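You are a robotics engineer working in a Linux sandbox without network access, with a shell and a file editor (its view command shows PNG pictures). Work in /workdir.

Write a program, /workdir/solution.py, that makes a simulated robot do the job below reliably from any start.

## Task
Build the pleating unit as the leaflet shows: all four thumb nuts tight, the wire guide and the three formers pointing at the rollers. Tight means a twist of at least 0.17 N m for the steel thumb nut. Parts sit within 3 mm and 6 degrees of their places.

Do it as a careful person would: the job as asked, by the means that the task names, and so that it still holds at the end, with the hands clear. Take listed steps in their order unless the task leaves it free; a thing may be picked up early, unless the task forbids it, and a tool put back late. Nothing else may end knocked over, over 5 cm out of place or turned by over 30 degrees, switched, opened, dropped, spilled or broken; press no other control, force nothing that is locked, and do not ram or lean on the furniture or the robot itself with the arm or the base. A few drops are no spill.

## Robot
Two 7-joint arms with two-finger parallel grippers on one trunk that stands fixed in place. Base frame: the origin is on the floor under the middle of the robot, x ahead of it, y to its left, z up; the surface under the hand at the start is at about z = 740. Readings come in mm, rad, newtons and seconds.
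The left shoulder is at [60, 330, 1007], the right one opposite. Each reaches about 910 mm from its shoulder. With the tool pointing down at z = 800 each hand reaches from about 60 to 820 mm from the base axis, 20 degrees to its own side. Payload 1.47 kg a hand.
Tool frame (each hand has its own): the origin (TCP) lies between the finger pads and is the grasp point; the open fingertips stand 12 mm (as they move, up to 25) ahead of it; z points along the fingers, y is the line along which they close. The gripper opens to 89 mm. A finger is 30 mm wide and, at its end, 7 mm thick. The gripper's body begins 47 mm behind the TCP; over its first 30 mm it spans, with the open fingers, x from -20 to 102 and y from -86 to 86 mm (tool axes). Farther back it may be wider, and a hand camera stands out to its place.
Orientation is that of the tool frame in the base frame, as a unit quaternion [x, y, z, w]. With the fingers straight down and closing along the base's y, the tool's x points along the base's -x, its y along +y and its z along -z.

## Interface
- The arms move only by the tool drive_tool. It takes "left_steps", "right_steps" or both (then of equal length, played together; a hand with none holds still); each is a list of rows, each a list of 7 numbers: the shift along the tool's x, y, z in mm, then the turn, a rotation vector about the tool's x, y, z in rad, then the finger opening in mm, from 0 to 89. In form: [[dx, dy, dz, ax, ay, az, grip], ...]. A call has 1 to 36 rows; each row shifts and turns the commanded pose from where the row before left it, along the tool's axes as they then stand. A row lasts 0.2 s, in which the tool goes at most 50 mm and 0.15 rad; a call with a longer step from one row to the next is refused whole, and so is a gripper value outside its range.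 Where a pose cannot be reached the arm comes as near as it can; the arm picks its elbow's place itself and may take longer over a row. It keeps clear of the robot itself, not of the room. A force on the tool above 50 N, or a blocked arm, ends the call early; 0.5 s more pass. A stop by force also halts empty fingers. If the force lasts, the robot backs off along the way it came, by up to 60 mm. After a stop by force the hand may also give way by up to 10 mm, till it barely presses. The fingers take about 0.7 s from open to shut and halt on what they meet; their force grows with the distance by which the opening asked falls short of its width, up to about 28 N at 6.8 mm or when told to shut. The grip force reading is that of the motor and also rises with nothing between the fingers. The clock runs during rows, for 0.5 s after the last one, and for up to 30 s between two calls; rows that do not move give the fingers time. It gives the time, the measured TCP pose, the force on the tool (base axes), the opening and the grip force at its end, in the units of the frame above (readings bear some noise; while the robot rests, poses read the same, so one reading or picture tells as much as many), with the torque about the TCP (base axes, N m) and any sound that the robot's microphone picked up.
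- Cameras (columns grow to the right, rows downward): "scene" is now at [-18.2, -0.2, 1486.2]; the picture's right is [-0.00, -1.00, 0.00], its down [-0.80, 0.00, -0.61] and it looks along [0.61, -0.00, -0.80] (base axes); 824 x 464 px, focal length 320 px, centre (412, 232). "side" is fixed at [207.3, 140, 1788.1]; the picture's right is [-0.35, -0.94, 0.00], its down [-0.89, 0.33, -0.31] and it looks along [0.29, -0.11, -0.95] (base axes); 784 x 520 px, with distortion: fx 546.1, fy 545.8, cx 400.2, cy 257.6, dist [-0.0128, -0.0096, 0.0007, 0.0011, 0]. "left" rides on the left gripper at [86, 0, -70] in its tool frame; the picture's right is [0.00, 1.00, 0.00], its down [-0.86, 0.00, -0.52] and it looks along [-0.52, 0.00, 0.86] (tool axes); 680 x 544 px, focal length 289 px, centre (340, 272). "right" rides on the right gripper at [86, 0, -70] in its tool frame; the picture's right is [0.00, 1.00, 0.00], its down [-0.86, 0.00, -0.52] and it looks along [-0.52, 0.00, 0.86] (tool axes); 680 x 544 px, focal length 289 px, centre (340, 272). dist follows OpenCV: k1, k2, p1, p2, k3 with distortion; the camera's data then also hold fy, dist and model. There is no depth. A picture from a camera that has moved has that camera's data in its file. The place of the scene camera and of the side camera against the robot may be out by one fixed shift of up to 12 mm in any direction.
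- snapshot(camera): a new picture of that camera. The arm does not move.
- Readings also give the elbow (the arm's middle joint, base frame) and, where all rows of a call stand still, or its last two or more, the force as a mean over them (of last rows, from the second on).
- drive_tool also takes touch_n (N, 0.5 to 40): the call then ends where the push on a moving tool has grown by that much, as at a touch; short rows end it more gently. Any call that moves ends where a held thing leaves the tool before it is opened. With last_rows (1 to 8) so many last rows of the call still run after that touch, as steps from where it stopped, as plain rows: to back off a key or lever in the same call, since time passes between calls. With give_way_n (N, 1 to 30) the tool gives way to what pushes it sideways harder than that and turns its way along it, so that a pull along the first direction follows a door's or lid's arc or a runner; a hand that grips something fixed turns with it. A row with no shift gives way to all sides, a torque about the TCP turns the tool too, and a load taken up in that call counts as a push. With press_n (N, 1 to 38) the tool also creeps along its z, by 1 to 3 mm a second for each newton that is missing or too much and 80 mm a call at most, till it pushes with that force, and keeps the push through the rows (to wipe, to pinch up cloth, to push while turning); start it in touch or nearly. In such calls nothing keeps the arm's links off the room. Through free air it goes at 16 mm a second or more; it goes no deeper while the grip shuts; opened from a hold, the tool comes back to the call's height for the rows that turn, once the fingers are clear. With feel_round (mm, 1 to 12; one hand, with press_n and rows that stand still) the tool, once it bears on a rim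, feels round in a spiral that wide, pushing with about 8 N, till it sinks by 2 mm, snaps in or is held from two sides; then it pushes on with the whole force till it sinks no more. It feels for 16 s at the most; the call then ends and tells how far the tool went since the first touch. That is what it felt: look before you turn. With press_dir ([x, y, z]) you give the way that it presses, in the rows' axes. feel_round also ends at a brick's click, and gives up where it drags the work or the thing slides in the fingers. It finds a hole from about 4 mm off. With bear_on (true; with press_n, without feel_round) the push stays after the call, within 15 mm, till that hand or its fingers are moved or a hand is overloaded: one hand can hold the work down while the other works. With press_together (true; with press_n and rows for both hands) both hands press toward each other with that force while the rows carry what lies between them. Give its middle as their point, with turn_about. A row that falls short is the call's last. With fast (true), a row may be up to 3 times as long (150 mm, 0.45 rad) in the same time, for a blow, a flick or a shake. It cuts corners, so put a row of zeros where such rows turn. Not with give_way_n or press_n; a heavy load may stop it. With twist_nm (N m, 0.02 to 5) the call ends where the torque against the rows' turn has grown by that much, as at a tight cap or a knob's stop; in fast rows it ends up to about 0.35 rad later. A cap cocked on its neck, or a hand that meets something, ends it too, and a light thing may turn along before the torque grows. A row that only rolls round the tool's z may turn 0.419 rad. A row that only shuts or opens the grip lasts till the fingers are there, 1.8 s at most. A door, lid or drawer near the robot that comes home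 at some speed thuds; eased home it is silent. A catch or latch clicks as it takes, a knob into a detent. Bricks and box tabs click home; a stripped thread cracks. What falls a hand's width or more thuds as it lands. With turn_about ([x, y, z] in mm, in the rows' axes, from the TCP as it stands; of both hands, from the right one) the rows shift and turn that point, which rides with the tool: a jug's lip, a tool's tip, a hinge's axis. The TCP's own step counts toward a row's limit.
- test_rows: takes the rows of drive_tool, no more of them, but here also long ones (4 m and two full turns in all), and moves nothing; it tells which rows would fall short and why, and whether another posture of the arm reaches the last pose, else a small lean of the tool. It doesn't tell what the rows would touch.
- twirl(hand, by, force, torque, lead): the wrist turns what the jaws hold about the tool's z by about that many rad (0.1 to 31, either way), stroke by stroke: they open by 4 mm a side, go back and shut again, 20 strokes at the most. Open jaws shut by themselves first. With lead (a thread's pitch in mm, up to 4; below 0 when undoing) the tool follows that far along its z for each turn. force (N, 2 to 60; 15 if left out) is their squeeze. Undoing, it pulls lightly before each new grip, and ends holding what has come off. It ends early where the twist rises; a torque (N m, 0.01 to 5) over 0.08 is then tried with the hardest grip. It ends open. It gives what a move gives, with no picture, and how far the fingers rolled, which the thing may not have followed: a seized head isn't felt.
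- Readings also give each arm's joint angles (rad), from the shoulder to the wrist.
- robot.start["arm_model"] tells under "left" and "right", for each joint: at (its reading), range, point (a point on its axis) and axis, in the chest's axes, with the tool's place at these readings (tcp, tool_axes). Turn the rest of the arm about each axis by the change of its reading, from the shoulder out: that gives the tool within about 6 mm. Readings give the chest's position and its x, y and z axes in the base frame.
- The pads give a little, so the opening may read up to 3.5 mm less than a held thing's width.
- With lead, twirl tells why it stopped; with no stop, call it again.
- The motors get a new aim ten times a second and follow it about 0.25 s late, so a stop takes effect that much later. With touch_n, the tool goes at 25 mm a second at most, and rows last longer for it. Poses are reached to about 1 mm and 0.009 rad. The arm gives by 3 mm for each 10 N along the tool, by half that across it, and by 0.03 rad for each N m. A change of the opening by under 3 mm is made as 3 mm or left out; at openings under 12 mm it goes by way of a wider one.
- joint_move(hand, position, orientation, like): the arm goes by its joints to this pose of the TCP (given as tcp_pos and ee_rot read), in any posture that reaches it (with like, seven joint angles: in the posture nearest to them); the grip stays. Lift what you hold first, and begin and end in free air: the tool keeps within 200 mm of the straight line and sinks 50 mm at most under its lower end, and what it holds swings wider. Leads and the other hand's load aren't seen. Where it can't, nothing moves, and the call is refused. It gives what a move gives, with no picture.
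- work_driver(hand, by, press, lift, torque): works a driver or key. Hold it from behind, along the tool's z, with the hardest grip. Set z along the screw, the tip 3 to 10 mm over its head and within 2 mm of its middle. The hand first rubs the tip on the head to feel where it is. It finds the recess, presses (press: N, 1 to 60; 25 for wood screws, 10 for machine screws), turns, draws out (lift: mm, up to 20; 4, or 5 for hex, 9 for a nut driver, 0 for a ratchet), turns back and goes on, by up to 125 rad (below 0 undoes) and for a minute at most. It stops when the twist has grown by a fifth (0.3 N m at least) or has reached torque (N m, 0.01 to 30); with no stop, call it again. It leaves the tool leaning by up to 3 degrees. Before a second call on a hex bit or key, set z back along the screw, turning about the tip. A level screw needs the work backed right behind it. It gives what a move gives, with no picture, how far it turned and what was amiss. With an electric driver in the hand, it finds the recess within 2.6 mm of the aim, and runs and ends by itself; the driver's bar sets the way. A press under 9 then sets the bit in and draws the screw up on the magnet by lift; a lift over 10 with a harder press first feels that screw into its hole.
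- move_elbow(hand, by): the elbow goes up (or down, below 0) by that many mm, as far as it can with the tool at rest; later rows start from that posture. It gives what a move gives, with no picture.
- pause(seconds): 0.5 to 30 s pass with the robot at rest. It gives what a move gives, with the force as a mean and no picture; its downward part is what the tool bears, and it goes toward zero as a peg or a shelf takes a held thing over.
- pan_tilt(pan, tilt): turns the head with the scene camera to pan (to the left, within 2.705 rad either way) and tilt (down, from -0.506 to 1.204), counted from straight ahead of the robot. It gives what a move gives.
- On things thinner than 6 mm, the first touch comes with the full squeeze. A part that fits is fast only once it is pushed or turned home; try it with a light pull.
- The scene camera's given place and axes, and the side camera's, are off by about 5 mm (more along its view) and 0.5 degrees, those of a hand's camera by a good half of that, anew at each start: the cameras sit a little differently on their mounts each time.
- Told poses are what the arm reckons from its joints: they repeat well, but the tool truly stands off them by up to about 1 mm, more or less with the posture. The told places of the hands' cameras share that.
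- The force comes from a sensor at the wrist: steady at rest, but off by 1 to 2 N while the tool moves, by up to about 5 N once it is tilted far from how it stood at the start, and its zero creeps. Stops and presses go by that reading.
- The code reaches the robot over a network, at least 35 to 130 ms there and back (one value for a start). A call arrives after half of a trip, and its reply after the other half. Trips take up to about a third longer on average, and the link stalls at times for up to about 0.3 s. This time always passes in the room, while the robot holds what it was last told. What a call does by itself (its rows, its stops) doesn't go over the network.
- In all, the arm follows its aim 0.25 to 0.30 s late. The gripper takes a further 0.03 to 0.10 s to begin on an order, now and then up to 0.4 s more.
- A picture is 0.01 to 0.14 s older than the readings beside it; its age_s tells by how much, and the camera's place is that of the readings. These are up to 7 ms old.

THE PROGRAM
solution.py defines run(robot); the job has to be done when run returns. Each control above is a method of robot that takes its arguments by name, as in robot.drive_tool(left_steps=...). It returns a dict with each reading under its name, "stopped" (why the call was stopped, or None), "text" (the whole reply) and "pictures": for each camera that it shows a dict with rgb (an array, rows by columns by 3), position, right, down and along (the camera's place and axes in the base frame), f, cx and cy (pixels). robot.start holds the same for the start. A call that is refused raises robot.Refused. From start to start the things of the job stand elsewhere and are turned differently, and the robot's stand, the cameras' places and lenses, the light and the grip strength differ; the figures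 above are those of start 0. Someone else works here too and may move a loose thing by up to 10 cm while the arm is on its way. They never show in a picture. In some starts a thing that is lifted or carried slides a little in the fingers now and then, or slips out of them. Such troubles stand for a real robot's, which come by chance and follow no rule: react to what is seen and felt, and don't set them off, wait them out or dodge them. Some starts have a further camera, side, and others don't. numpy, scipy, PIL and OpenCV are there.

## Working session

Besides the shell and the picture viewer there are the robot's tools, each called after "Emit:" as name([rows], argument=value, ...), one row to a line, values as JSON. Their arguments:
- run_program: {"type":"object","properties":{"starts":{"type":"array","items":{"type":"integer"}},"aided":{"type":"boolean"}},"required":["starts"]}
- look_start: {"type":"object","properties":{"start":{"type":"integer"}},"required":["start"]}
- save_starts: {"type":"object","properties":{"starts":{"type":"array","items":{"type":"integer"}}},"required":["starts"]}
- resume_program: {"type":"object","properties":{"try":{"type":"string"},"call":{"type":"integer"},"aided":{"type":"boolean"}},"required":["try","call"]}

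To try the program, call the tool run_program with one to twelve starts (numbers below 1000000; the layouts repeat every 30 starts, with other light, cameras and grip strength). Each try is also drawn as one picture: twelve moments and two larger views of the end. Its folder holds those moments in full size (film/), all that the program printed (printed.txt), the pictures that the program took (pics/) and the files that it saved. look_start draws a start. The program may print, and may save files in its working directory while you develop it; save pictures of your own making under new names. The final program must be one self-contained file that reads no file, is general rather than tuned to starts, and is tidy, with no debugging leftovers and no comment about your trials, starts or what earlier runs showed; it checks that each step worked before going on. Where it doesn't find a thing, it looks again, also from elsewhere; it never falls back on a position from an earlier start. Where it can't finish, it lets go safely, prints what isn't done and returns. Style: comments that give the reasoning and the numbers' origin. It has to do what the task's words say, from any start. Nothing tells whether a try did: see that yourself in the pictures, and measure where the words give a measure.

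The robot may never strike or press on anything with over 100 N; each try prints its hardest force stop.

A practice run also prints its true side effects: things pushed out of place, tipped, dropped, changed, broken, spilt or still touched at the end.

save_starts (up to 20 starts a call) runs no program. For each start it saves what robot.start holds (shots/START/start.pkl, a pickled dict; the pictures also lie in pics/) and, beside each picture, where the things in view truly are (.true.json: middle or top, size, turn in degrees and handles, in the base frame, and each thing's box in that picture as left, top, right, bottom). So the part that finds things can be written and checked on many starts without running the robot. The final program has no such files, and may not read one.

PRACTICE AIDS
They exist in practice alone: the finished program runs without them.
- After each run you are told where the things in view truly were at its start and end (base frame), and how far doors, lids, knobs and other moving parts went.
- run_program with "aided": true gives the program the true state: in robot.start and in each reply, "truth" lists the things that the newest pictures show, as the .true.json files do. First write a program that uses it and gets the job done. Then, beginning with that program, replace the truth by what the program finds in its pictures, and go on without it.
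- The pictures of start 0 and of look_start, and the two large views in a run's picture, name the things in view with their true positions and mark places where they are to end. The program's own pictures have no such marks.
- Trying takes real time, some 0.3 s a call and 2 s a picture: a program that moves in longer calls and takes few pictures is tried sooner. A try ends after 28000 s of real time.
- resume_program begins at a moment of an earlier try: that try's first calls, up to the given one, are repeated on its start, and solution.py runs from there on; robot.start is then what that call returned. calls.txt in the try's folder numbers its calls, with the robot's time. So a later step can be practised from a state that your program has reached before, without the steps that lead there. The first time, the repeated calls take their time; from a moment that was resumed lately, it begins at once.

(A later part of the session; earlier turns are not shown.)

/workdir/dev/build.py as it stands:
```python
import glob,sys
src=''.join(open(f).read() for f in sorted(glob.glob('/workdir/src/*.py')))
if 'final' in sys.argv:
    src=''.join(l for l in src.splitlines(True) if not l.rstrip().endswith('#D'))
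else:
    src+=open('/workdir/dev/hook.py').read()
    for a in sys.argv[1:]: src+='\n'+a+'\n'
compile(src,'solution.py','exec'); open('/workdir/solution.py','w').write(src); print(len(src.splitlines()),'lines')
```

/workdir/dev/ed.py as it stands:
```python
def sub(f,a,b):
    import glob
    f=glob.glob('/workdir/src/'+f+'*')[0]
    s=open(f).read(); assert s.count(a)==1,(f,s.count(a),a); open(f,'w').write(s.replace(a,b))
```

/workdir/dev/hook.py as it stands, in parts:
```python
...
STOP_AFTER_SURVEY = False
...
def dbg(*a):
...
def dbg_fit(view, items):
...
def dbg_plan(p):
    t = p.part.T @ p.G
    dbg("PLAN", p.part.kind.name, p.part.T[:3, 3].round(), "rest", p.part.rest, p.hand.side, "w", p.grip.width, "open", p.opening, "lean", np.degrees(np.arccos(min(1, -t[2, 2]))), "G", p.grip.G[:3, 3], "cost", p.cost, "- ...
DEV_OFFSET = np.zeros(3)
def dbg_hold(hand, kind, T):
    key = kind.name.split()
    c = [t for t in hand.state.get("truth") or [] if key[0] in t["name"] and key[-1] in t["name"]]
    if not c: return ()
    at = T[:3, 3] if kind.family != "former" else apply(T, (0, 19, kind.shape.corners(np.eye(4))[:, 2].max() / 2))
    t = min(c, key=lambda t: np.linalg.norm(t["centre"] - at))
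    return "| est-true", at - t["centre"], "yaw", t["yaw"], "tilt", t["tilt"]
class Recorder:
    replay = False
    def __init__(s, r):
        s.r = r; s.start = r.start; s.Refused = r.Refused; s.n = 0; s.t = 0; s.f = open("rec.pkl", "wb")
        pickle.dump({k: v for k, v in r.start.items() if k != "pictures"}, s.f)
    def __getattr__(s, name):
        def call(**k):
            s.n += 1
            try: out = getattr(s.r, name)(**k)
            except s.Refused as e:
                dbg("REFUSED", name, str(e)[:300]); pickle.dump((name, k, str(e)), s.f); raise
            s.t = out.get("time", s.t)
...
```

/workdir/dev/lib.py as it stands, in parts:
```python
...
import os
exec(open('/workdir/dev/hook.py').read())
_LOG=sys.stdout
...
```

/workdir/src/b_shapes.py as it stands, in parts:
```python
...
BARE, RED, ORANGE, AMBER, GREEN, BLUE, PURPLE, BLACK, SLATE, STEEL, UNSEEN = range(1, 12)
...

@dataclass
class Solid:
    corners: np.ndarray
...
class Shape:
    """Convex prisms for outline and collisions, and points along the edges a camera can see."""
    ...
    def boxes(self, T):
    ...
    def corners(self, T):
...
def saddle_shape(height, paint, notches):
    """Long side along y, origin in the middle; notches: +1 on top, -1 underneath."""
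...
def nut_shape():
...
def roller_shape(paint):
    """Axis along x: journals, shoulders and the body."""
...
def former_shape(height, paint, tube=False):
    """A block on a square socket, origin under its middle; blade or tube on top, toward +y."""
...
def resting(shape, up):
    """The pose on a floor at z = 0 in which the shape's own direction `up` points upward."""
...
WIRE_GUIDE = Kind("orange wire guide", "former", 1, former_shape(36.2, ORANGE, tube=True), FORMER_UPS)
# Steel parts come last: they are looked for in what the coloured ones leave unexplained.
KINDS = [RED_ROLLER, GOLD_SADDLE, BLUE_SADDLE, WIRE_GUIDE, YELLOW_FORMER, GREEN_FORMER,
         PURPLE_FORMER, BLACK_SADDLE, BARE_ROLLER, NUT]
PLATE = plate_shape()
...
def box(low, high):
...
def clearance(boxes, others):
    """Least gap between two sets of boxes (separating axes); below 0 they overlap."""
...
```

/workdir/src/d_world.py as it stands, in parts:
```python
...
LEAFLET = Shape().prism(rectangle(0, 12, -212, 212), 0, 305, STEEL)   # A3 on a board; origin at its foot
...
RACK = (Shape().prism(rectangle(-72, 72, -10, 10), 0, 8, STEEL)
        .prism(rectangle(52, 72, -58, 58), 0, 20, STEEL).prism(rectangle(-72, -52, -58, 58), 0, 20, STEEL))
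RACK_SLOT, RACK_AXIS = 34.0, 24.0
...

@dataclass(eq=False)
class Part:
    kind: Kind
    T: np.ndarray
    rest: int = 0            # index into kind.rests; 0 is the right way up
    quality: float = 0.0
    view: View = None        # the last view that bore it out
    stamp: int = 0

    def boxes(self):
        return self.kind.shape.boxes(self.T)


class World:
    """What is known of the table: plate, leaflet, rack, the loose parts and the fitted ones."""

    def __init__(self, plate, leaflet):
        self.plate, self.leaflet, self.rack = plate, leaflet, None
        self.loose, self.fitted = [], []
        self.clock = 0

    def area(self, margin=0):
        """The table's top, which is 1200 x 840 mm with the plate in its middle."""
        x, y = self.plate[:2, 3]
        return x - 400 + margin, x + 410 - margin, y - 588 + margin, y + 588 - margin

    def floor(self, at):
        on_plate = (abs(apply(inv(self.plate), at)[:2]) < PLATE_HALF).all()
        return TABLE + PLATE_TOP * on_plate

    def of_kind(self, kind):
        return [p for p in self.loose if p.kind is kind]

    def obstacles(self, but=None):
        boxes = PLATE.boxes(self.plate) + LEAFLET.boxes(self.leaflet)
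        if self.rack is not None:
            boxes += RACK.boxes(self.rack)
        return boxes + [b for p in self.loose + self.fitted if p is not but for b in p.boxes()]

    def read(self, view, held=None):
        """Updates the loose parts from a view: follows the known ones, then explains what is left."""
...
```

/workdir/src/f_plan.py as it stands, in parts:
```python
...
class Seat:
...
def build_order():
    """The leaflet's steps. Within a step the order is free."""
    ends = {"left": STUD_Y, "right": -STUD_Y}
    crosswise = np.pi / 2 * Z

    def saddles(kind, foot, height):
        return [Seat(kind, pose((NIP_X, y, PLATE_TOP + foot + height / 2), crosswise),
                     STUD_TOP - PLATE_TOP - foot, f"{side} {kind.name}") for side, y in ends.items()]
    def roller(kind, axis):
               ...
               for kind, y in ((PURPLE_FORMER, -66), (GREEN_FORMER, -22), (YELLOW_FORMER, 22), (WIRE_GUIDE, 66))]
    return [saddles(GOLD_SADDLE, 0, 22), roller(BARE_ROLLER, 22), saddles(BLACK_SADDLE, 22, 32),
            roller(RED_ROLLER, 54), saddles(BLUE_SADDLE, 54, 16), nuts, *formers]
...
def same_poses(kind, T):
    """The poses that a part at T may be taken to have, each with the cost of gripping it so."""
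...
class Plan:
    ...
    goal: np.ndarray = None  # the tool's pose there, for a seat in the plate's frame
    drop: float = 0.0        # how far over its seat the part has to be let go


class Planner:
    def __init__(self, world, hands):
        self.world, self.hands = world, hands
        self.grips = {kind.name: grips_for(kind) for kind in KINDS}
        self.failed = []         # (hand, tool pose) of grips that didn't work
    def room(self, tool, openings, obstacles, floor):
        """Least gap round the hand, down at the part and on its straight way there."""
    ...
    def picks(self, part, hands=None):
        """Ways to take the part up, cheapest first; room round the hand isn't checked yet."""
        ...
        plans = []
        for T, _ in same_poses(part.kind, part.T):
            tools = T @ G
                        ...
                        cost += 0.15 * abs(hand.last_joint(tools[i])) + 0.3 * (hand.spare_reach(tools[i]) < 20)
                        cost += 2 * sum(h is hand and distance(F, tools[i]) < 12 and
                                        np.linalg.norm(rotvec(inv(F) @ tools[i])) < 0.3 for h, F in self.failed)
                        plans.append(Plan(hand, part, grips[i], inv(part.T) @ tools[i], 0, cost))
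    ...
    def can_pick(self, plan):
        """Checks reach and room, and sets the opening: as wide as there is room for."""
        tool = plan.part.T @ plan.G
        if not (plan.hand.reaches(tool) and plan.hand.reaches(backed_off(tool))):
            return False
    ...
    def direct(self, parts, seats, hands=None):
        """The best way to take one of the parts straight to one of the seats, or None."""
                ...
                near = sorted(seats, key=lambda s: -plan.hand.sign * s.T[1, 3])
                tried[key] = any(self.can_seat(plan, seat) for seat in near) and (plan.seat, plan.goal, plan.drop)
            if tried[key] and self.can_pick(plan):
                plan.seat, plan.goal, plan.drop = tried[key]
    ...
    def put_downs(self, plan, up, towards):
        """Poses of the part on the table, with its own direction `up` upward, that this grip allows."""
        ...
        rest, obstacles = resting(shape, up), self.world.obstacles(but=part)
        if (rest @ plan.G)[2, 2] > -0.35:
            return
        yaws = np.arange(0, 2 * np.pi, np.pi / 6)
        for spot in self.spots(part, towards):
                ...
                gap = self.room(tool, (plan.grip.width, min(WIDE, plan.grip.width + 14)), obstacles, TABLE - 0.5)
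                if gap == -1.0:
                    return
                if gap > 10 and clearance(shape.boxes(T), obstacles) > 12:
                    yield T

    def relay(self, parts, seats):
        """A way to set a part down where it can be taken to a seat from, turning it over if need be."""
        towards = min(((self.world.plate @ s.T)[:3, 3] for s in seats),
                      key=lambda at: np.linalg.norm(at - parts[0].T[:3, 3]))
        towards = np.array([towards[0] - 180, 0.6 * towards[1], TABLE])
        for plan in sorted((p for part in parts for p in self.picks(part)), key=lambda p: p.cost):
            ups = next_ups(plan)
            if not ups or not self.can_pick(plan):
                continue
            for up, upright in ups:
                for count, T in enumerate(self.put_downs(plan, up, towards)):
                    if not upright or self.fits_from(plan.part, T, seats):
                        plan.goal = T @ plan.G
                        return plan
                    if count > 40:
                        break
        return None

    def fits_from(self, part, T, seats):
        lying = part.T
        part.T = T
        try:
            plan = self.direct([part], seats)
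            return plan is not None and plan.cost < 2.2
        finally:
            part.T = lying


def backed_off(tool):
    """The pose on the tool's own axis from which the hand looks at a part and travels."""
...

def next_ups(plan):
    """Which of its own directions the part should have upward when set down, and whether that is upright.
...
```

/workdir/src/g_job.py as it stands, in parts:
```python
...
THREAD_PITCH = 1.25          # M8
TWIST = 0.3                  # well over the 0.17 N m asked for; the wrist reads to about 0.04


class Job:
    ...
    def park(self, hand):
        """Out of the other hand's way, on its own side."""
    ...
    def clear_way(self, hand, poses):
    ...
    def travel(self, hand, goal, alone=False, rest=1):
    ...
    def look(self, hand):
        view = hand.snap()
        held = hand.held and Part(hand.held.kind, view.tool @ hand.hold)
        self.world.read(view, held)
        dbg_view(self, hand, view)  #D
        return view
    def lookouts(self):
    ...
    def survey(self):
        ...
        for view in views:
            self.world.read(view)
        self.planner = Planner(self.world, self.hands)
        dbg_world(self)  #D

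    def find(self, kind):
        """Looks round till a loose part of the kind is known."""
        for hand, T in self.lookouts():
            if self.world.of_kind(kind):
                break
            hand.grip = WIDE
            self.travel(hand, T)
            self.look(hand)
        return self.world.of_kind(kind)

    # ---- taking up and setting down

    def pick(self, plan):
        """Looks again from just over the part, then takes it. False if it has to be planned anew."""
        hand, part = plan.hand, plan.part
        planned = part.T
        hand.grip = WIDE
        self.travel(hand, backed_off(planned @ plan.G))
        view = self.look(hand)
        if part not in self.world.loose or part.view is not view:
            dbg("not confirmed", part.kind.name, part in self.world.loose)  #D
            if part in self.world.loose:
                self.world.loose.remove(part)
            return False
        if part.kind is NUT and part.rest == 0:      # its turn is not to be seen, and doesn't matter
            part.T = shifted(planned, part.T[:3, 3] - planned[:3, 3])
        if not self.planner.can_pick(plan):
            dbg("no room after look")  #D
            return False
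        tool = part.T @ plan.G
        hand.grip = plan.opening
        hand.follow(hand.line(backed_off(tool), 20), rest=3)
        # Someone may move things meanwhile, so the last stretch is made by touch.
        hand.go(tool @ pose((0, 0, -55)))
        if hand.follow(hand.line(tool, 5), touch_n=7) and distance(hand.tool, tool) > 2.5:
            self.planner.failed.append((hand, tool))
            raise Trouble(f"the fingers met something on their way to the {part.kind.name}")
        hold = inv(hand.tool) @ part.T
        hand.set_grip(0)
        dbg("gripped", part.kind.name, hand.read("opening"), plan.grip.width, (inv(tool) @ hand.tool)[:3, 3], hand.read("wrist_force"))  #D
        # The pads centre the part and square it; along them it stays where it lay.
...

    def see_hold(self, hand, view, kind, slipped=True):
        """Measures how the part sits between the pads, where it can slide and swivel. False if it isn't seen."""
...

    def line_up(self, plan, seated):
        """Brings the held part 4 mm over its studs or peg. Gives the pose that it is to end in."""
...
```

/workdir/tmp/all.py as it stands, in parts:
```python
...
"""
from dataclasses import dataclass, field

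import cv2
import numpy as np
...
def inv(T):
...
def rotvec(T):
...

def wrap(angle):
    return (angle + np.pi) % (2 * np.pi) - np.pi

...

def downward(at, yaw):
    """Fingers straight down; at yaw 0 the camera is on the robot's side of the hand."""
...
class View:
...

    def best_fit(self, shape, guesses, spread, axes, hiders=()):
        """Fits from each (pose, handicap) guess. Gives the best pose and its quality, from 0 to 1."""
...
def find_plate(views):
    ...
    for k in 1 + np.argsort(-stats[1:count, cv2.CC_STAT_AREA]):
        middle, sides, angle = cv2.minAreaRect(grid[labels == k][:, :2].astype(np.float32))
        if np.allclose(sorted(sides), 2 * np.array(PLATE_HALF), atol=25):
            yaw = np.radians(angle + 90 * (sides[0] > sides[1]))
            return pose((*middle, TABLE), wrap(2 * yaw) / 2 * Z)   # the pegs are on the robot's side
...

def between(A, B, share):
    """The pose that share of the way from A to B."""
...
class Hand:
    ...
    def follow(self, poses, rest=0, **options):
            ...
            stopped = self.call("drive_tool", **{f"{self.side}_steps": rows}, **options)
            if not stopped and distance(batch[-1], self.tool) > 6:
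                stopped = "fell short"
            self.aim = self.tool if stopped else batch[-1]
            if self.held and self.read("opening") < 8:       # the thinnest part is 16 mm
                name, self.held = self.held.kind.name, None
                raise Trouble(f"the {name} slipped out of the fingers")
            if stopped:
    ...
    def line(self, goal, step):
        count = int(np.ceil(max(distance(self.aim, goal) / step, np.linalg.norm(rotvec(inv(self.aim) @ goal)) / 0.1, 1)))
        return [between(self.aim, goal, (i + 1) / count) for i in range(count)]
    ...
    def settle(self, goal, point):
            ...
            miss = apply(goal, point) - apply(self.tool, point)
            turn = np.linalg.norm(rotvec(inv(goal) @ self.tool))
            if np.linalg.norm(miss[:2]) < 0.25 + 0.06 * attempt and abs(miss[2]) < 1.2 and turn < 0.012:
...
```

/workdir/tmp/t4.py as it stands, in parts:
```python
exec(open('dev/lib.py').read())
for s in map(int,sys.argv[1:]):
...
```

```bash
cd /workdir; python - <<'E'
exec(open('dev/ed.py').read())
# ---- kinds
s=open('src/b_shapes.py').read()
i=s.index('@dataclass\nclass Kind:'); j=s.index('# Steel parts come last')
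s=s[:i]+'''@dataclass(eq=False)
class Kind:
    name: str
    family: str
    count: int
    shape: Shape
    ups: list                # own directions that can point up at rest, each with the regrips that right it
    twins: list = field(default_factory=lambda: [np.eye(4)])   # turns that leave it looking the same

    def __post_init__(self):
        self.paint = self.shape.solids[0].paint
        self.rests = [resting(self.shape, up) for up, _ in self.ups]
        self.all_ups = [(twin[:3, :3] @ unit(up), turns) for up, turns in self.ups for twin in self.twins]

    def turns(self, T):
        """How many regrips a part at this pose is from upright; a half more if it leans on something."""
        up, turns = max(self.all_ups, key=lambda u: T[2, :3] @ u[0])
        if self.family == "roller":
            up, turns = unit(T[2, :3] * (0, 1, 1)), 0
        elif self.family == "nut" and abs(T[2, 2]) < 0.7:
            up, turns = unit(T[2, :3] * (1, 1, 0)), 1
        return turns + 0.5 * (T[2, :3] @ up < 0.995)


def former(name, height, paint, tube=False):
    on_its_nose = np.array([0, -height, 38])
    ups = [(Z, 0), (Y, 1), (on_its_nose, 1), (X, 2), (-X, 2), (-Z, 2)]
    return Kind(name, "former", 1, former_shape(height, paint, tube), ups)


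HALF_TURNS = [np.eye(4)] + [pose(turn=np.pi * axis) for axis in (Z, X, Y)]
SADDLE_UPS = [(Z, 0), (X, 1), (Y, 1), (-Z, 2)]
GOLD_SADDLE = Kind("gold saddle", "saddle", 2, saddle_shape(22, AMBER, (1,)), SADDLE_UPS, HALF_TURNS[:2])
BLACK_SADDLE = Kind("black saddle", "saddle", 2, saddle_shape(32, BLACK, (1, -1)), SADDLE_UPS[:3], HALF_TURNS)
BLUE_SADDLE = Kind("blue saddle", "saddle", 2, saddle_shape(16, BLUE, (-1,)), SADDLE_UPS, HALF_TURNS[:2])
BARE_ROLLER = Kind("bare roller", "roller", 1, roller_shape(STEEL), [(Z, 0)], HALF_TURNS[:2])
RED_ROLLER = Kind("red roller", "roller", 1, roller_shape(RED), [(Z, 0)], HALF_TURNS[:2])
NUT = Kind("thumb nut", "nut", 4, nut_shape(), [(Z, 0), (X, 1)], HALF_TURNS[::2])
PURPLE_FORMER = former("purple former", 28, PURPLE)
GREEN_FORMER = former("green former", 31, GREEN)
YELLOW_FORMER = former("yellow former", 34, AMBER)
WIRE_GUIDE = former("orange wire guide", 36.2, ORANGE, tube=True)
'''+s[j:]
open('src/b_shapes.py','w').write(s)

# ---- view
sub('c_','''    def best_fit(self,''','''    def evidence(self, shape, T):
        """Edge points borne out, less those that are not. A notch or hole on the right face tips this."""
        at, along = self.edge_points(shape, T)
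        normal, found, slope = self.match_edges(T, at, along, 1.5)
        miss = ((found - self.project(apply(T, at))) * normal).sum(1)
        return 2 * np.count_nonzero((abs(miss) < 0.9) & (slope > 3.5)) - len(at)

    def best_fit(self,''')

# ---- world
s=open('src/d_world.py').read()
s=s.replace('''    rest: int = 0            # index into kind.rests; 0 is the right way up
''','''    propped: bool = False    # it lies on or against something else, so no resting pose fits
''')
i=s.index('    def read(self, view, held=None):')
s=s[:i]+'''    def read(self, view):
        """Updates the loose parts from a view: follows the known ones, then explains what is left."""
        self.clock += 1
        classes = np.where(view.showing(self.area()), view.paint, UNSEEN).astype(np.uint8)
        classes[view.outline(LEAFLET, self.leaflet, 6)] = UNSEEN
        # What is known to be there is masked only where it shows its own colours: a part may lie in front.
        posts = Shape()
        posts.solids = PLATE.solids[1:]
        face = cv2.erode(view.outline(PLATE, self.plate).astype(np.uint8), np.ones((7, 7))) > 0
        dull = np.isin(classes, (STEEL, BLACK, BARE, SLATE))
        classes[view.outline(posts, self.plate, 2) & dull] = UNSEEN
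        classes[view.outline(PLATE, self.plate, 3) & ~face & (classes == STEEL)] = UNSEEN
        for part in self.fitted:
            classes[view.outline(part.kind.shape, part.T, 3) & (dull | (classes == part.kind.paint))] = UNSEEN
        for kind in KINDS:
            if kind is NUT and self.rack is not None:
                classes[view.outline(RACK, self.rack, 2) & (classes == STEEL)] = UNSEEN
            for part in self.of_kind(kind):
                self.follow(view, part, classes)
            wanted = kind.count - sum(p.kind is kind for p in self.fitted)
            if sum(p.stamp == self.clock for p in self.of_kind(kind)) < wanted:
                self.search(view, kind, classes, len(self.of_kind(kind)) < wanted and kind in self.dropped)
            # More of a kind than there are: the one longest unseen has been moved.
            for part in sorted(self.of_kind(kind), key=lambda p: (-p.stamp, -p.quality))[wanted:]:
                self.loose.remove(part)
            for part in self.of_kind(kind):
                classes[view.outline(kind.shape, part.T, 2)] = UNSEEN
                if kind.family == "roller" and self.rack is None:
                    self.note_rack(part)

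    def note_rack(self, roller):
        """A roller at rack height tells where the rack is: the bare one has the nearer slot."""
        if abs(roller.T[2, 3] - TABLE - RACK_AXIS) < 0.1:
            across = roller.T[:3, 1] * np.sign(roller.T[0, 1])
            towards = 1 if roller.kind is BARE_ROLLER else -1
            self.rack = at_height(shifted(roller.T, towards * RACK_SLOT * across), TABLE)

    def judge(self, view, kind, T, propped, classes, spans=(5, 3, 2, 1.5)):
        """Refines a pose. Gives the part with its quality (0 to 1), and its share in view."""
        if kind.family == "roller":      # it may lie on the rack, so height and slope are free too
            T, support = view.fit(kind.shape, T, (5, 5, 6, 0, 0.1 if propped else 0.02, 0.1), T, spans)
            # Blur thins it, so it seems 1 % too far off. Near a height it can rest at, take that.
            height = T[2, 3] + 0.01 * (view.eye[2] - T[2, 3])
            level = min((self.floor(T[:3, 3]) + 16, TABLE + RACK_AXIS), key=lambda z: abs(z - height))
            propped = abs(level - height) > 5 or abs(T[2, 0]) > 0.04
            if not propped:
                T = pose(view.on_level(view.project(T[:3, 3]), level), heading(T[:3, 0]) * Z)
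                T, support = view.fit(kind.shape, T, (5, 5, 0, 0, 0, 0.1), spans=(3, 2, 1.5))
        else:
            spread = (5, 5, 5, 0.15, 0.15, 0.15) if propped else (5, 5, 0, 0, 0, 0.15)
            T, support = view.fit(kind.shape, T, spread, spans=spans)
        right, _, share = view.agreement(kind.shape, T, classes)
        sound = min(right, support) > 0.4 and kind.shape.corners(T)[:, 2].min() > TABLE - 4
        return Part(kind, T, propped, sound * (right + support) / 2, view, self.clock), share

    def follow(self, view, part, classes):
        right, bare, share = view.agreement(part.kind.shape, part.T, classes)
        if share < 0.5:
            return
        new = self.judge(view, part.kind, part.T, part.propped, classes)[0] if right > 0.3 else None
        if new and new.quality > max(0.6, part.quality - 0.15):
            self.loose[self.loose.index(part)] = new
            classes[view.outline(part.kind.shape, new.T, 2)] = UNSEEN
        elif bare > 0.5:
            self.loose.remove(part)

    def search(self, view, kind, classes, dropped):
        """Tries the kind's poses on each unexplained patch of its colour."""
        mask = (classes == kind.paint).astype(np.uint8)
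        if kind.paint in (STEEL, BLACK):     # drop the thin rims that blur draws round other things
            mask = cv2.morphologyEx(cv2.morphologyEx(mask, cv2.MORPH_OPEN, np.ones((3, 3))),
                                    cv2.MORPH_CLOSE, np.ones((3, 3)))
        else:                                # a blade or tube may cut a block's patch in two
            mask = cv2.morphologyEx(mask, cv2.MORPH_CLOSE, np.ones((9, 9)))
        count, labels, stats, middles = cv2.connectedComponentsWithStats(mask)
        least, most = {"roller": (1500, 16000), "saddle": (500, 6000), "nut": (120, 2500),
                       "former": (60, 2500)}[kind.family]     # mm^2 that such a patch can have
        for k in 1 + np.argsort(-stats[1:count, cv2.CC_STAT_AREA]):
            at = view.on_level(middles[k], TABLE + 15)
            depth = (at - view.eye) @ view.camera[:3, 2]
            area = np.count_nonzero(classes[labels == k] == kind.paint)
            if depth < 520 and least < area * (depth / view.focal) ** 2 < most:
                new = self.explain(view, kind, classes, middles[k], area, dropped)
                if new:
                    self.loose = [p for p in self.loose if p.stamp == self.clock
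                                  or clearance(p.boxes(), new.boxes()) > -4] + [new]
                    classes[view.outline(kind.shape, new.T, 2)] = UNSEEN

    def guesses(self, view, kind, classes, pixel, area, rest, floor):
        """The three turns and places at which a resting pose best covers the patch."""
        reach, step = (45, 0.08) if kind.family == "roller" else (16, 0.2)
        lift = (rest @ kind.shape.solids[0].box[0])[:3, 3]
        at = view.on_level(pixel, floor + lift[2])
        halves = any(np.allclose(rest @ twin, HALF_TURNS[1] @ rest, atol=0.01) for twin in kind.twins)
        yaws = [0.0] if kind is NUT and rest[2, 2] > 0.9 else np.arange(0, np.pi * (2 - halves), step)
        slid = [view.slide(kind.shape, pose(at, yaw * Z) @ shifted(rest, -lift), classes, area, reach) for yaw in yaws]
        slid = [view.slide(kind.shape, T, classes, area, 6) for _, T in sorted(slid, key=lambda g: -g[0])[:3]]
        return [T for score, T in slid if score > 0.25]

    def explain(self, view, kind, classes, pixel, area, dropped):
        """The part that best explains a patch, or None. Only a dropped part can lie otherwise than upright."""
        def judged(poses, propped, spans):
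            parts = [self.judge(view, kind, T, propped, classes, spans) for T in poses]
            return [part for part, share in parts if share > 0.6 and part.quality > 0.62 + 0.1 * part.propped]

        floor = self.floor(view.on_level(pixel, TABLE + 20)) + 5 * (kind.family == "roller")
        rests = kind.rests if kind in self.dropped else kind.rests[:1]
        poses = [T for rest in rests for T in self.guesses(view, kind, classes, pixel, area, rest, floor)]
        found = judged(poses, False, (7, 4, 3, 2, 1.5))
        if dropped and not any(part.quality > 0.85 for part in found):
            poses += [T for rest in rests for T in self.guesses(view, kind, classes, pixel, area, rest, floor + 35)[:1]]
            poses = sorted(poses, key=lambda T: -view.agreement(kind.shape, T, classes)[0])[:8]
            leans = [0 * X] + [s * axis for s in (-0.3, 0.3) for axis in (X, Y, Z)]
            found += judged([T @ pose(turn=lean) for T in poses for lean in leans], True, (12, 8, 5, 3, 2, 1.5))
        if not found:
            return None
        # A free pose can always fit a little better than a resting one, hence its handicap.
        best = max(p.quality - 0.05 * p.propped for p in found)
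        close = [p for p in found if p.quality - 0.05 * p.propped > best - 0.05]
        return max(close, key=lambda p: view.evidence(kind.shape, p.T) * (1 - 0.15 * p.propped))
'''
s=s.replace('''        self.clock = 0
''','''        self.clock = 0
        self.dropped = set()     # kinds of which a part may have fallen over
''')
open('src/d_world.py','w').write(s)

# ---- hand
sub('e_','''            if not stopped and distance(batch[-1], self.tool) > 6:
                stopped = "fell short"
            self.aim = self.tool if stopped else batch[-1]
            if self.held and self.read("opening") < 8:       # the thinnest part is 16 mm
''','''            miss = distance(batch[-1], self.tool)
            self.aim = self.tool if stopped or miss > 5 else batch[-1]
            if not stopped and miss > 15 and "press_n" not in options:
                stopped = "it fell short"
            if self.held and ("left the tool" in (stopped or "") or self.read("opening") < 8):
''')

# ---- planner
s=open('src/f_plan.py').read()
i=s.index('    def relay(self, parts, seats):'); j=s.index('    def fits_from')
s=s[:i]+'''    def relay(self, parts, seats):
        """A way to set a part down where it can be taken to a seat from, or at least nearer to upright."""
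        kind = parts[0].kind
        towards = min(((self.world.plate @ s.T)[:3, 3] for s in seats),
                      key=lambda at: np.linalg.norm(at - parts[0].T[:3, 3]))
        towards = np.array([towards[0] - 180, 0.6 * towards[1], TABLE])
        plans = sorted((p for part in parts for p in self.picks(part)), key=lambda p: p.cost)
        for turns in (0, 1, 2):
            for plan in plans:
                ups = [up for up, t in kind.all_ups if t == turns and (not t or t < kind.turns(plan.part.T))]
                if kind.family == "roller" and not turns:
                    ups = [unit(-plan.G[:3, 2] * (0, 1, 1))]
                ups = [up for up in np.unique(np.round(ups, 6), axis=0) if self.clears_table(plan, up)]
                if not ups or not self.can_pick(plan):
                    continue
                for up in ups:
                    for T in islice(self.put_downs(plan, up, towards), 40):
                        if turns or self.fits_from(plan.part, T, seats):
                            plan.goal = T @ plan.G
                            return plan
        return None

    def clears_table(self, plan, up):
        tool = resting(plan.part.kind.shape, up) @ plan.G
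        return tool[2, 2] < -0.35 and abs(tool[2, 1]) < 0.3 and self.room(tool, (plan.grip.width,), [], -0.5) > 0

'''+s[j:]
s=s[:s.index('def next_ups')].rstrip()+'\n\n\n'
s=s.replace('''        if (rest @ plan.G)[2, 2] > -0.35:
            return
''','').replace('''                if gap == -1.0:
                    return
''','')
open('src/f_plan.py','w').write(s)
sub('a_','from dataclasses import dataclass, field\n','from dataclasses import dataclass, field\nfrom itertools import islice\n')
sub('f_','''                tried[key] = any(''','''                tried[key] = any(''')
sub('f_','''            if tried[key] and self.can_pick(plan):''','''            if tried[key] and self.can_pick(plan):''')
E
sed -n '/def same_poses/,/^@dataclass/p' src/f_plan.py
```

```text
def same_poses(kind, T):
    """The poses that a part at T may be taken to have, each with the cost of gripping it so."""
    if kind is NUT:
        return [(T @ flip @ pose(turn=a * Z), 0) for flip in HALF_TURNS[::2] for a in np.arange(0, np.pi, np.pi / 12)]
    if kind.family == "roller":
        return [(T @ pose(turn=a * X), 0) for a in np.radians(np.arange(-52.5, 53, 7.5))]
    return [(T, 0)]


@dataclass
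```

```bash
cd /workdir; python - <<'E'
exec(open('dev/ed.py').read())
sub('f_','''def same_poses(kind, T):
    """The poses that a part at T may be taken to have, each with the cost of gripping it so."""
    if kind is NUT:
        return [(T @ flip @ pose(turn=a * Z), 0) for flip in HALF_TURNS[::2] for a in np.arange(0, np.pi, np.pi / 12)]
    if kind.family == "roller":
        return [(T @ pose(turn=a * X), 0) for a in np.radians(np.arange(-52.5, 53, 7.5))]
    return [(T, 0)]
''','''def same_poses(kind, T):
    """The poses that a round part at T may as well be taken to have."""
    if kind is NUT:
        return [T @ flip @ pose(turn=a * Z) for flip in kind.twins for a in np.arange(0, np.pi, np.pi / 12)]
    if kind.family == "roller":
        return [T @ pose(turn=a * X) for a in np.radians(np.arange(-52.5, 53, 7.5))]
    return [T]


def nearest_twin(kind, T, other):
    """The pose that looks the same as T and is turned least against the other."""
    T = min((T @ twin for twin in kind.twins), key=lambda T: angle(T, other))
    if kind.family in ("nut", "roller"):
        a, b = (P[:3, 2 if kind is NUT else 0] for P in (other, T))
        T = shifted(pose(turn=np.cross(a, b * np.sign(a @ b))) @ shifted(other, -other[:3, 3]), T[:3, 3])
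    return T
''')
sub('f_','for T, _ in same_poses(','for T in same_poses(')
sub('f_','''                        cost += 2 * sum(h is hand and distance(F, tools[i]) < 12 and
                                        np.linalg.norm(rotvec(inv(F) @ tools[i])) < 0.3 for h, F in self.failed)''','''                        cost += 2 * sum(h is hand and distance(F, tools[i]) < 12 and angle(F, tools[i]) < 0.3
                                        for h, F in self.failed)''')
sub('a_','''def downward(at, yaw):''','''def angle(A, B):
    return np.arccos(np.clip((np.sum(A[:3, :3] * B[:3, :3]) - 1) / 2, -1, 1))


def downward(at, yaw):''')
sub('d_','middle, sides, angle = cv2.minAreaRect','middle, sides, degrees = cv2.minAreaRect')
sub('d_','np.radians(angle + 90','np.radians(degrees + 90')
sub('a_','''def wrap(angle):
    return (angle + np.pi)''','''def wrap(turn):
    return (turn + np.pi)''')
sub('e_','np.linalg.norm(rotvec(inv(self.aim) @ goal)) / 0.1','angle(self.aim, goal) / 0.1')
sub('e_','turn = np.linalg.norm(rotvec(inv(goal) @ self.tool))','turn = angle(goal, self.tool)')
sub('f_','''    crosswise = np.pi / 2 * Z
''','''    crosswise = np.pi / 2 * Z
    base = PLATE_TOP + 0.5       # the face lies that much over the bevelled edge that pictures show
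''')
s=open('src/f_plan.py').read()
i=s.index('    def saddles(kind, foot'); j=s.index('    return [saddles(GOLD')
s=s[:i]+s[i:j].replace('PLATE_TOP','base')+s[j:]
s=s.replace('''    drop: float = 0.0        # how far over its seat the part has to be let go
''','''    drop: float = 0.0        # how far over its seat the part has to be let go

    @property
    def seated(self):
        """The part's pose in its seat, in the plate's frame."""
        return self.goal @ inv(self.G)
''')
s=s.replace('''        tool = plan.part.T @ plan.G
        if not (plan.hand.reaches(tool) and plan.hand.reaches(backed_off(tool))):''','''        tool = plan.part.T @ plan.G
        if not (plan.hand.reaches(tool) and plan.hand.reaches(backed_off(tool))):''')
open('src/f_plan.py','w').write(s)

s=open('src/g_job.py').read()
s=s.replace('''TWIST = 0.3                  # well over the 0.17 N m asked for; the wrist reads to about 0.04
''','''THREAD_LENGTH = 8.5          # a nut slides down its stud till this far over its seat
TIGHT = 0.17                 # N m, from the task
TWIST = 0.26                 # asked of the wrist, which reads to about 0.04; the pads slip at about 0.3
''')
s=s.replace('''        held = hand.held and Part(hand.held.kind, view.tool @ hand.hold)
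        self.world.read(view, held)
''','''        self.world.read(view)
''')
i=s.index('    def find(self, kind):'); j=s.index('    def see_hold(')
s=s[:i]+'''    def find(self, kind):
        """Looks round till a loose part of the kind is known."""
        for hand, T in self.lookouts():
            if self.world.of_kind(kind):
                break
            self.world.dropped.add(kind)
            hand.grip = WIDE
            self.travel(hand, T)
            self.look(hand)
        return self.world.of_kind(kind)

    # ---- taking up and setting down

    def see_again(self, plan):
        """Finds the part afresh from just over it. False if it doesn't lie as the plan has it."""
        hand, kind, planned = plan.hand, plan.part.kind, plan.part.T
        hand.grip = WIDE
        self.travel(hand, backed_off(planned @ plan.G))
        self.world.loose.remove(plan.part)
        view = self.look(hand)
        for part in self.world.of_kind(kind):
            T = nearest_twin(kind, part.T, planned)
            dbg("   again", T[:3, 3] - planned[:3, 3], angle(T, planned), part.quality, part.propped, part.view is view)  #D
            if part.view is view and distance(T, planned) < 15 and angle(T, planned) < 0.2:
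                plan.part, part.T = part, T
                return self.planner.can_pick(plan)
        return False

    def close_on(self, plan, part):
        """Takes the part, from a pose just short of it, and lifts it clear."""
        hand, tool = plan.hand, part.T @ plan.G
        # Someone may move things meanwhile, so the last stretch is made by touch.
        if hand.follow(hand.line(tool, 5), touch_n=7) and distance(hand.tool, tool) > 2.5:
            self.planner.failed.append((hand, tool))
            raise Trouble(f"the fingers met something on their way to the {part.kind.name}")
        # The pads centre the part and square it; along them it stays where it lay.
        hand.hold = inv(plan.G)
        hand.hold[[0, 2], 3] = (inv(hand.tool) @ part.T)[[0, 2], 3]
        opening = hand.grip
        hand.set_grip(0)
        dbg("gripped", part.kind.name, hand.read("opening"), plan.grip.width, (inv(tool) @ hand.tool)[:3, 3], hand.read("wrist_force"))  #D
        closed = -4.5 < hand.read("opening") - plan.grip.width < (2 if plan.grip.square else 6)
        if not closed or plan.grip.square and not self.see_hold(hand, hand.snap(), part.kind, part.propped):
            self.planner.failed.append((hand, tool))
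            hand.set_grip(opening)
            raise Trouble(f"the fingers did not close properly on the {part.kind.name}")
        hand.held = part

    def pick(self, plan):
        hand, tool = plan.hand, plan.part.T @ plan.G
        hand.grip = plan.opening
        hand.follow(hand.line(backed_off(tool), 20), rest=2)
        hand.go(tool @ pose((0, 0, -55)))
        self.close_on(plan, plan.part)
        self.world.loose.remove(plan.part)
        hand.go(shifted(hand.aim, 20 * Z), shifted(backed_off(tool), 5 * Z), rest=0)
        dev_drop(self, plan)  #D

'''+s[j:]
s=s.replace('def see_hold(self, hand, view, kind, slipped=True):','def see_hold(self, hand, view, kind, slipped):')
i=s.index('    def line_up(')
s=s[:i]+'''    def line_up(self, plan):
        """Brings the held part 4 mm over its studs or peg. Gives the pose that it is to end in."""
        hand, seat = plan.hand, plan.seat
        over = shifted(hand.plate @ plan.seated @ inv(hand.hold), (seat.entry + 12) * Z)
        if distance(hand.aim, at_height(over, hand.aim[2, 3])) < 8:
            hand.go(at_height(hand.aim, over[2, 3]), over, rest=2)
        else:
            self.travel(hand, over, rest=2)
        view = hand.snap()
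        if not self.see_hold(hand, view, seat.kind, slipped=True):
            raise Trouble(f"the {seat.name} is not to be seen between the fingers")
        target = self.see_plate(hand, view) @ plan.seated
        goal = shifted(target @ inv(hand.hold), (seat.entry + 4) * Z)
        if angle(inv(plan.G), hand.hold) > 0.25 or not hand.reaches(goal):
            raise Trouble(f"the {seat.name} has swivelled too far in the fingers")
        goal = shifted(goal, DEV_OFFSET)  #D
        hand.settle(goal, hand.hold[:3, 3])
        dbg("settled", apply(hand.tool, hand.hold[:3, 3]) - target[:3, 3], rotvec(hand.tool @ inv(goal)) * 1e3)  #D
        return target

    def lower(self, plan, target, feel):
        """Lowers the lined-up part onto its studs or peg. False if it is caught on the way."""
        hand, seat, family = plan.hand, plan.seat, plan.seat.kind.family

        def height():
            return (hand.tool @ hand.hold)[2, 3] - target[2, 3]

        def down_to(level, force, step):
            hand.creep((level - height()) * Z, force, step)
            dbg("   down to", level, "height", height(), hand.read("wrist_force"), hand.read("torque"))  #D

        down_to(seat.entry - 6, 5, 1)
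        if height() > seat.entry - 3.5 and feel and family != "roller":
            hand.press(8, feel_round=3)
            dbg("   felt", height(), hand.state["text"][-300:])  #D
        if height() > seat.entry - 3.5:
            return False
        if family == "nut":
            down_to(THREAD_LENGTH - 1.5, 4, 1)
            return True
        if height() > plan.drop + 9:
            down_to(plan.drop + 7, 10, 5)
        down_to(plan.drop or -2, 6, 1)
        if family == "former" and 1.5 < height() < seat.entry - 3.5:      # a socket may sit tight on its peg
            hand.press(25)
            dbg("   pressed", height(), hand.read("wrist_force"))  #D
        return height() < plan.drop + (5 if family == "saddle" else 2)

    def tighten(self, plan, height):
        """Turns a nut, which is that far over its seat, till it is tight. One call makes three turns."""
        hand, tool = plan.hand, plan.hand.plate @ plan.goal
        if SKIP_TWIRL: return True  #D
        for _ in range(6):
            # The tool creeps over the strokes, so it is set on the stud's axis anew for each call.
            over = shifted(tool, max(height, 0.5) * Z)
            hand.grip = plan.grip.width + 12
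            hand.follow(hand.route([shifted(over, 8 * Z)]))
            hand.follow(hand.line(over, 4), touch_n=7)
            hand.settle(over, (0, 0, 0))
            stopped = hand.call("twirl", hand=hand.side, by=31, lead=THREAD_PITCH, torque=TWIST)
            hand.aim, hand.grip = hand.tool, hand.read("opening")
            dbg("twirl", hand.tool[:3, 3] - tool[:3, 3], hand.state["fingers rolled"], hand.state["strokes"], *dbg_hold(hand, NUT, hand.plate @ plan.seated))  #D
            height -= hand.state["fingers rolled"] * THREAD_PITCH / (2 * np.pi)
            slipped = re.search(r"at about ([\\d.]+) N m", stopped or "")
            if "torque asked for" in (stopped or "") or slipped and float(slipped[1]) > TIGHT + 0.04:
                return True
        return False

    def see_seat(self, plan):
        """Looks at the seat from above. Gives the part's pose and how high it rides, or None if it isn't there."""
        hand, shape = plan.hand, plan.seat.kind.shape
        hand.follow(hand.line(at_height(hand.aim, max(hand.aim[2, 3], TRAVEL)), 25))
        hand.grip = WIDE
        self.travel(hand, at_height(hand.plate @ plan.goal, TRAVEL + 10), rest=3)
        view = hand.snap()
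        plate = self.see_plate(hand, view)
        target = plate @ plan.seated
        hiders = [(PLATE, plate)] + [(p.kind.shape, plate @ inv(self.world.plate) @ p.T) for p in self.world.fitted]
        guesses = [(shifted(target, up * Z), 0.03 * bool(up)) for up in np.arange(0, plan.seat.entry + 3, 3)]
        T, quality = view.best_fit(shape, guesses, (0.5, 0.5, 2, 0.02, 0.02, 0.02), target, hiders)
        rise = (shape.corners(T) - shape.corners(target))[:, 2].max()
        dbg("seat", plan.seat.name, T[:3, 3] - target[:3, 3], rise, quality, *dbg_hold(hand, plan.seat.kind, T))  #D
        dbg_fit(view, [(shape, T)])  #D
        if SKIP_TWIRL and plan.seat.kind is NUT: rise -= 8.5  #D
        return (T, rise) if quality > 0.5 else None

    def insert(self, plan):
        """Brings the held part into its seat and sees that it is there."""
        hand, seat, tight = plan.hand, plan.seat, False
        for attempt in range(5):
            try:
                if hand.held:
                    if not self.lower(plan, self.line_up(plan), feel=attempt > 0):
                        continue
                    self.let_go(hand, 8)
                    tight = seat.kind is NUT and self.tighten(plan, THREAD_LENGTH)
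            except Slipped:
                dbg("SLIPPED", hand.tool[:3, 3])  #D
                if distance(at_height(hand.tool, TABLE), at_height(hand.plate @ plan.goal, TABLE)) > 25:
                    raise        # else it may have fallen right onto its studs
            seen = self.see_seat(plan)
            if seen is None:
                raise Trouble(f"the {seat.name} is not in its place")
            T, rise = seen
            if rise < 2.8 and (tight or seat.kind is not NUT):
                self.world.fitted.append(Part(seat.kind, self.world.plate @ plan.seated))
                return
            if seat.kind is NUT:
                tight = self.tighten(plan, rise)
            else:                # it is caught on something: lift it off and set it in again
                hand.grip = plan.grip.width + 9
                hand.follow(hand.line(shifted(T @ plan.G, max(30, plan.drop) * Z), 20), rest=4)
                self.close_on(plan, Part(seat.kind, shifted(T, plan.drop * Z * (rise < plan.drop)), True))
        raise Trouble(f"the {seat.name} does not go into its place")

    def recover(self, plan):
        """After trouble: puts a held part back where it was taken from, and frees the hand."""
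        hand = plan.hand
        self.world.dropped.add(plan.part.kind)
        try:
            if hand.held:
                hand.follow(hand.line(at_height(hand.aim, max(TRAVEL, hand.aim[2, 3])), 15))
                self.put_down(hand, plan.part.T @ plan.G)
                return
        except Slipped:
            pass
        self.withdraw(hand)

    def work(self, seats):
        """One move toward filling one of the seats. Gives the plan if it did."""
        kind = seats[0].kind
        parts = self.find(kind)
        if not parts:
            raise Trouble(f"no {kind.name} is to be seen")
        plan = self.planner.direct(parts, seats) or self.planner.relay(parts, seats)
        if plan is None:
            raise Trouble(f"there is no way to grip the {kind.name}")
        dbg_plan(plan)  #D
        try:
            if self.see_again(plan):
                self.pick(plan)
                if plan.seat:
                    self.insert(plan)
                    return plan
                self.put_down(plan.hand, plan.goal)
        except Trouble as trouble:
            dbg("TROUBLE", trouble)  #D
            self.recover(plan)
        return None

    def build(self):
        self.survey()
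        if STOP_AFTER_SURVEY: return  #D
        for seats in build_order():
            done = []
            for _ in range(12 * len(seats)):
                plan = self.work(seats)
                if plan:
                    seats.remove(plan.seat)
                    done.append(plan)
                if not seats:
                    break
            else:
                raise Trouble(f"the {seats[0].name} could not be fitted")
            # Tightening one nut can ease its neighbour, so all but the last are gone over again.
            for plan in done[:-1] if done[0].seat.kind is NUT else ():
                self.travel(plan.hand, at_height(plan.hand.plate @ plan.goal, TRAVEL))
                self.tighten(plan, 0)
                plan.hand.go(at_height(plan.hand.aim, TRAVEL))
        for hand in self.hands:
            self.park(hand)


def run(robot):
    Job(robot).build()
'''
open('src/g_job.py','w').write(s)
sub('e_','''def between(A, B, share):''','''class Slipped(Trouble):
    """The held part has left the fingers."""


def between(A, B, share):''')
sub('e_','raise Trouble(f"the {name} slipped','raise Slipped(f"the {name} slipped')
sub('a_','from dataclasses import','import re\nfrom dataclasses import')
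h=open('dev/hook.py').read()
h=h.replace('"rest", p.part.rest,','"turns", p.part.kind.turns(p.part.T), "q", p.part.quality,')
h=h.replace('DEV_OFFSET = np.zeros(3)\n','''DEV_OFFSET = np.zeros(3)
SKIP_TWIRL = False
DEV_DROP = 0.0
_RNG = None
def dev_drop(job, plan):
    global _RNG
    if _RNG is None: _RNG = np.random.default_rng(int(job.world.loose[0].T[0, 3] // 5))
    if _RNG.random() >= DEV_DROP or not plan.seat or plan.part.kind.family == "roller": return
    hand = plan.hand
    goal = at_height(hand.plate @ plan.goal, TRAVEL + 5); share = _RNG.uniform(0.1, 1.0)
    route = hand.route([between(hand.aim, goal, share)])
    if not job.clear_way(hand, route): return
    for h in job.hands:
        if h is not hand: job.park(h)
    hand.follow(route[:-2] or route); hand.held = None; hand.grip = 50.0
    hand.follow(route[-2:], rest=3)
    dbg("DEVDROP", hand.tool[:3, 3], [(t["centre"], t["yaw"], t["tilt"]) for t in hand.state.get("truth") or [] if plan.part.kind.name.split()[0] in t["name"]])
    raise Slipped("dev drop")
''')
open('dev/hook.py','w').write(h)
l=open('dev/lib.py').read().replace('p.rest','p.kind.turns(p.T)'); open('dev/lib.py','w').write(l)
E
python dev/build.py; python tmp/t4.py 0 1 2 4 5 6 8 9 10 11 2>&1 | cut -c1-420
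```

```text
1786 lines
0 [603.    0.5] 0.0 [828.   35.5] 0.5 0.6 1.7 n=16 dmed=3.3 qmin=0.71 qmed=0.85 gold saddle d=[ 4.02 -3.02  0.  ] a=0.00 rest=0.0 q=0.89; bare roller d=[ 1.58 -5.59  0.  ] a=0.00 rest=0.0 q=0.80; blue saddle d=[ 4.26 -2.09  0.  ] a=0.00 rest=0.0 q=0.86; green former d=[-3.57  1.9   0.  ] a=0.00 rest=0.0 q=0.79; purple former d=[-3.88  2.01  0.  ] a=0.07 rest=0.0 q=0.72
1 [600.   2.] 0.0 [813. -18.] 0.4 0.6 1.9 n=16 dmed=3.3 qmin=0.77 qmed=0.88 bare roller d=[-4.65 -2.2   0.  ] a=0.01 rest=0.0 q=0.77; black saddle d=[-0.82  3.99  0.  ] a=0.01 rest=0.0 q=0.94; red roller d=[-4.84 -2.54  0.  ] a=0.01 rest=0.0 q=0.79; thumb nut d=[-0.13  4.28  0.  ] a=0.00 rest=0.0 q=0.92
2 [603.    0.5] 0.0 [825.   -9.5] 0.4 0.6 1.7 n=16 dmed=2.2 qmin=0.66 qmed=0.82 blue saddle d=[-0.72  4.8   0.  ] a=0.01 rest=0.0 q=0.82
4 [601.52   1.79] -0.014 [817.43  -6.16] 0.4 0.6 1.7 n=15 dmed=4.4 qmin=0.66 qmed=0.88 gold saddle d=[0.66 4.   0.  ] a=0.00 rest=0.0 q=0.89; gold saddle d=[-3.86 -1.44  0.  ] a=0.00 rest=0.0 q=0.91; red roller d=[1.5  4.21 0.  ] a=0.00 rest=0.0 q=0.88; orange wire guide d=[-4.31 -2.63  0.  ] a=0.02 rest=0.0 q=0.77; yellow former d=[-4.87 -3.66  0.  ] a=0.01 rest=0.0 q=0.82; green former d=[-5.58 -3.24  0.  ] a=0.00 
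5 [601.5  99.5] 0.0 [820.5  49.5] 0.4 0.6 1.8 n=15 dmed=2.7 qmin=0.66 qmed=0.81 gold saddle d=[ 6.   -1.92  0.  ] a=0.01 rest=0.0 q=0.94; blue saddle d=[ 7.23 -1.68  0.  ] a=0.00 rest=0.0 q=0.88; MISS orange wire guide [ 885.64 -174.27]; green former d=[ 7.1  -3.38  0.  ] a=0.02 rest=0.0 q=0.79; thumb nut d=[ 5.21 -2.06  0.  ] a=0.00 rest=0.0 q=0.75; thumb nut d=[ 5.55 -2.05  0.  ] a=0.00 rest=0.0 q=0.94; thumb nut d
6 [600.  -1.] 0.0 [810.  14.] 0.4 0.6 1.7 n=16 dmed=2.6 qmin=0.72 qmed=0.84 bare roller d=[-2.95 -3.02  0.  ] a=0.01 rest=0.0 q=0.72; red roller d=[-3.52 -3.32  0.  ] a=0.01 rest=0.0 q=0.83; blue saddle d=[-1.62 -4.77  0.  ] a=0.00 rest=0.0 q=0.83
8 [603.   48.5] 0.0 [762.    3.5] 0.4 0.6 1.4 n=15 dmed=2.3 qmin=0.61 qmed=0.81 gold saddle d=[ 1.32 -5.5   0.  ] a=0.00 rest=0.0 q=0.81; bare roller d=[-2.1  12.13  0.  ] a=0.01 rest=0.0 q=0.61; red roller d=[-0.77 -5.79  0.  ] a=0.00 rest=0.0 q=0.75; blue saddle d=[ 2.11 -3.49  0.  ] a=0.01 rest=0.0 q=0.80; MISS thumb nut [ 594. -165.]; EXTRA thumb nut [832.65 271.82] q=0.64 rest=0.0
9 [651.  47.] 0.0 [855.  -8.] 0.4 0.6 1.5 n=16 dmed=3.1 qmin=0.78 qmed=0.85 gold saddle d=[-1.31 -4.69  0.  ] a=0.00 rest=0.0 q=0.82; gold saddle d=[-3.85 -3.61  0.  ] a=0.01 rest=0.0 q=0.94; bare roller d=[-3.5  -4.04  0.  ] a=0.01 rest=0.0 q=0.78; black saddle d=[-1.41 -4.55  0.  ] a=0.02 rest=0.0 q=0.81; red roller d=[-3.55 -5.69  0.  ] a=0.00 rest=0.0 q=0.87; blue saddle d=[-1.45 -4.25  0.  ] a=0.01 rest=0.0 q=0.
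10 [598.5 101. ] 0.0 [826.5  41. ] 0.4 0.6 1.8 n=16 dmed=6.1 qmin=0.71 qmed=0.86 gold saddle d=[-4.63  0.    0.  ] a=0.00 rest=0.0 q=0.91; gold saddle d=[-3.95  4.85  0.  ] a=0.01 rest=0.0 q=0.89; bare roller d=[-3.01 -9.15  8.  ] a=0.00 rest=0.0 q=0.84; black saddle d=[-6.29  0.42  0.  ] a=0.00 rest=0.0 q=0.87; black saddle d=[-4.96  4.54  0.  ] a=0.01 rest=0.0 q=0.85; red roller d=[-5.03  3.28  0.  ] a=0.00 rest=0.
11 [598.5  98. ] 0.0 [811.5 123. ] 0.4 0.6 1.3 n=15 dmed=4.5 qmin=0.74 qmed=0.85 gold saddle d=[-7.3  -4.47  0.  ] a=0.01 rest=0.0 q=0.88; bare roller d=[-4.64 -9.09  0.  ] a=0.00 rest=0.0 q=0.77; black saddle d=[-3.68 -7.32  0.  ] a=0.01 rest=0.0 q=0.85; red roller d=[-2.22  2.31 -8.  ] a=0.00 rest=0.0 q=0.89; blue saddle d=[-1.61 -5.43  0.  ] a=0.01 rest=0.0 q=0.88; yellow former d=[-7.1  -0.58  0.  ] a=0.00 rest=0
```

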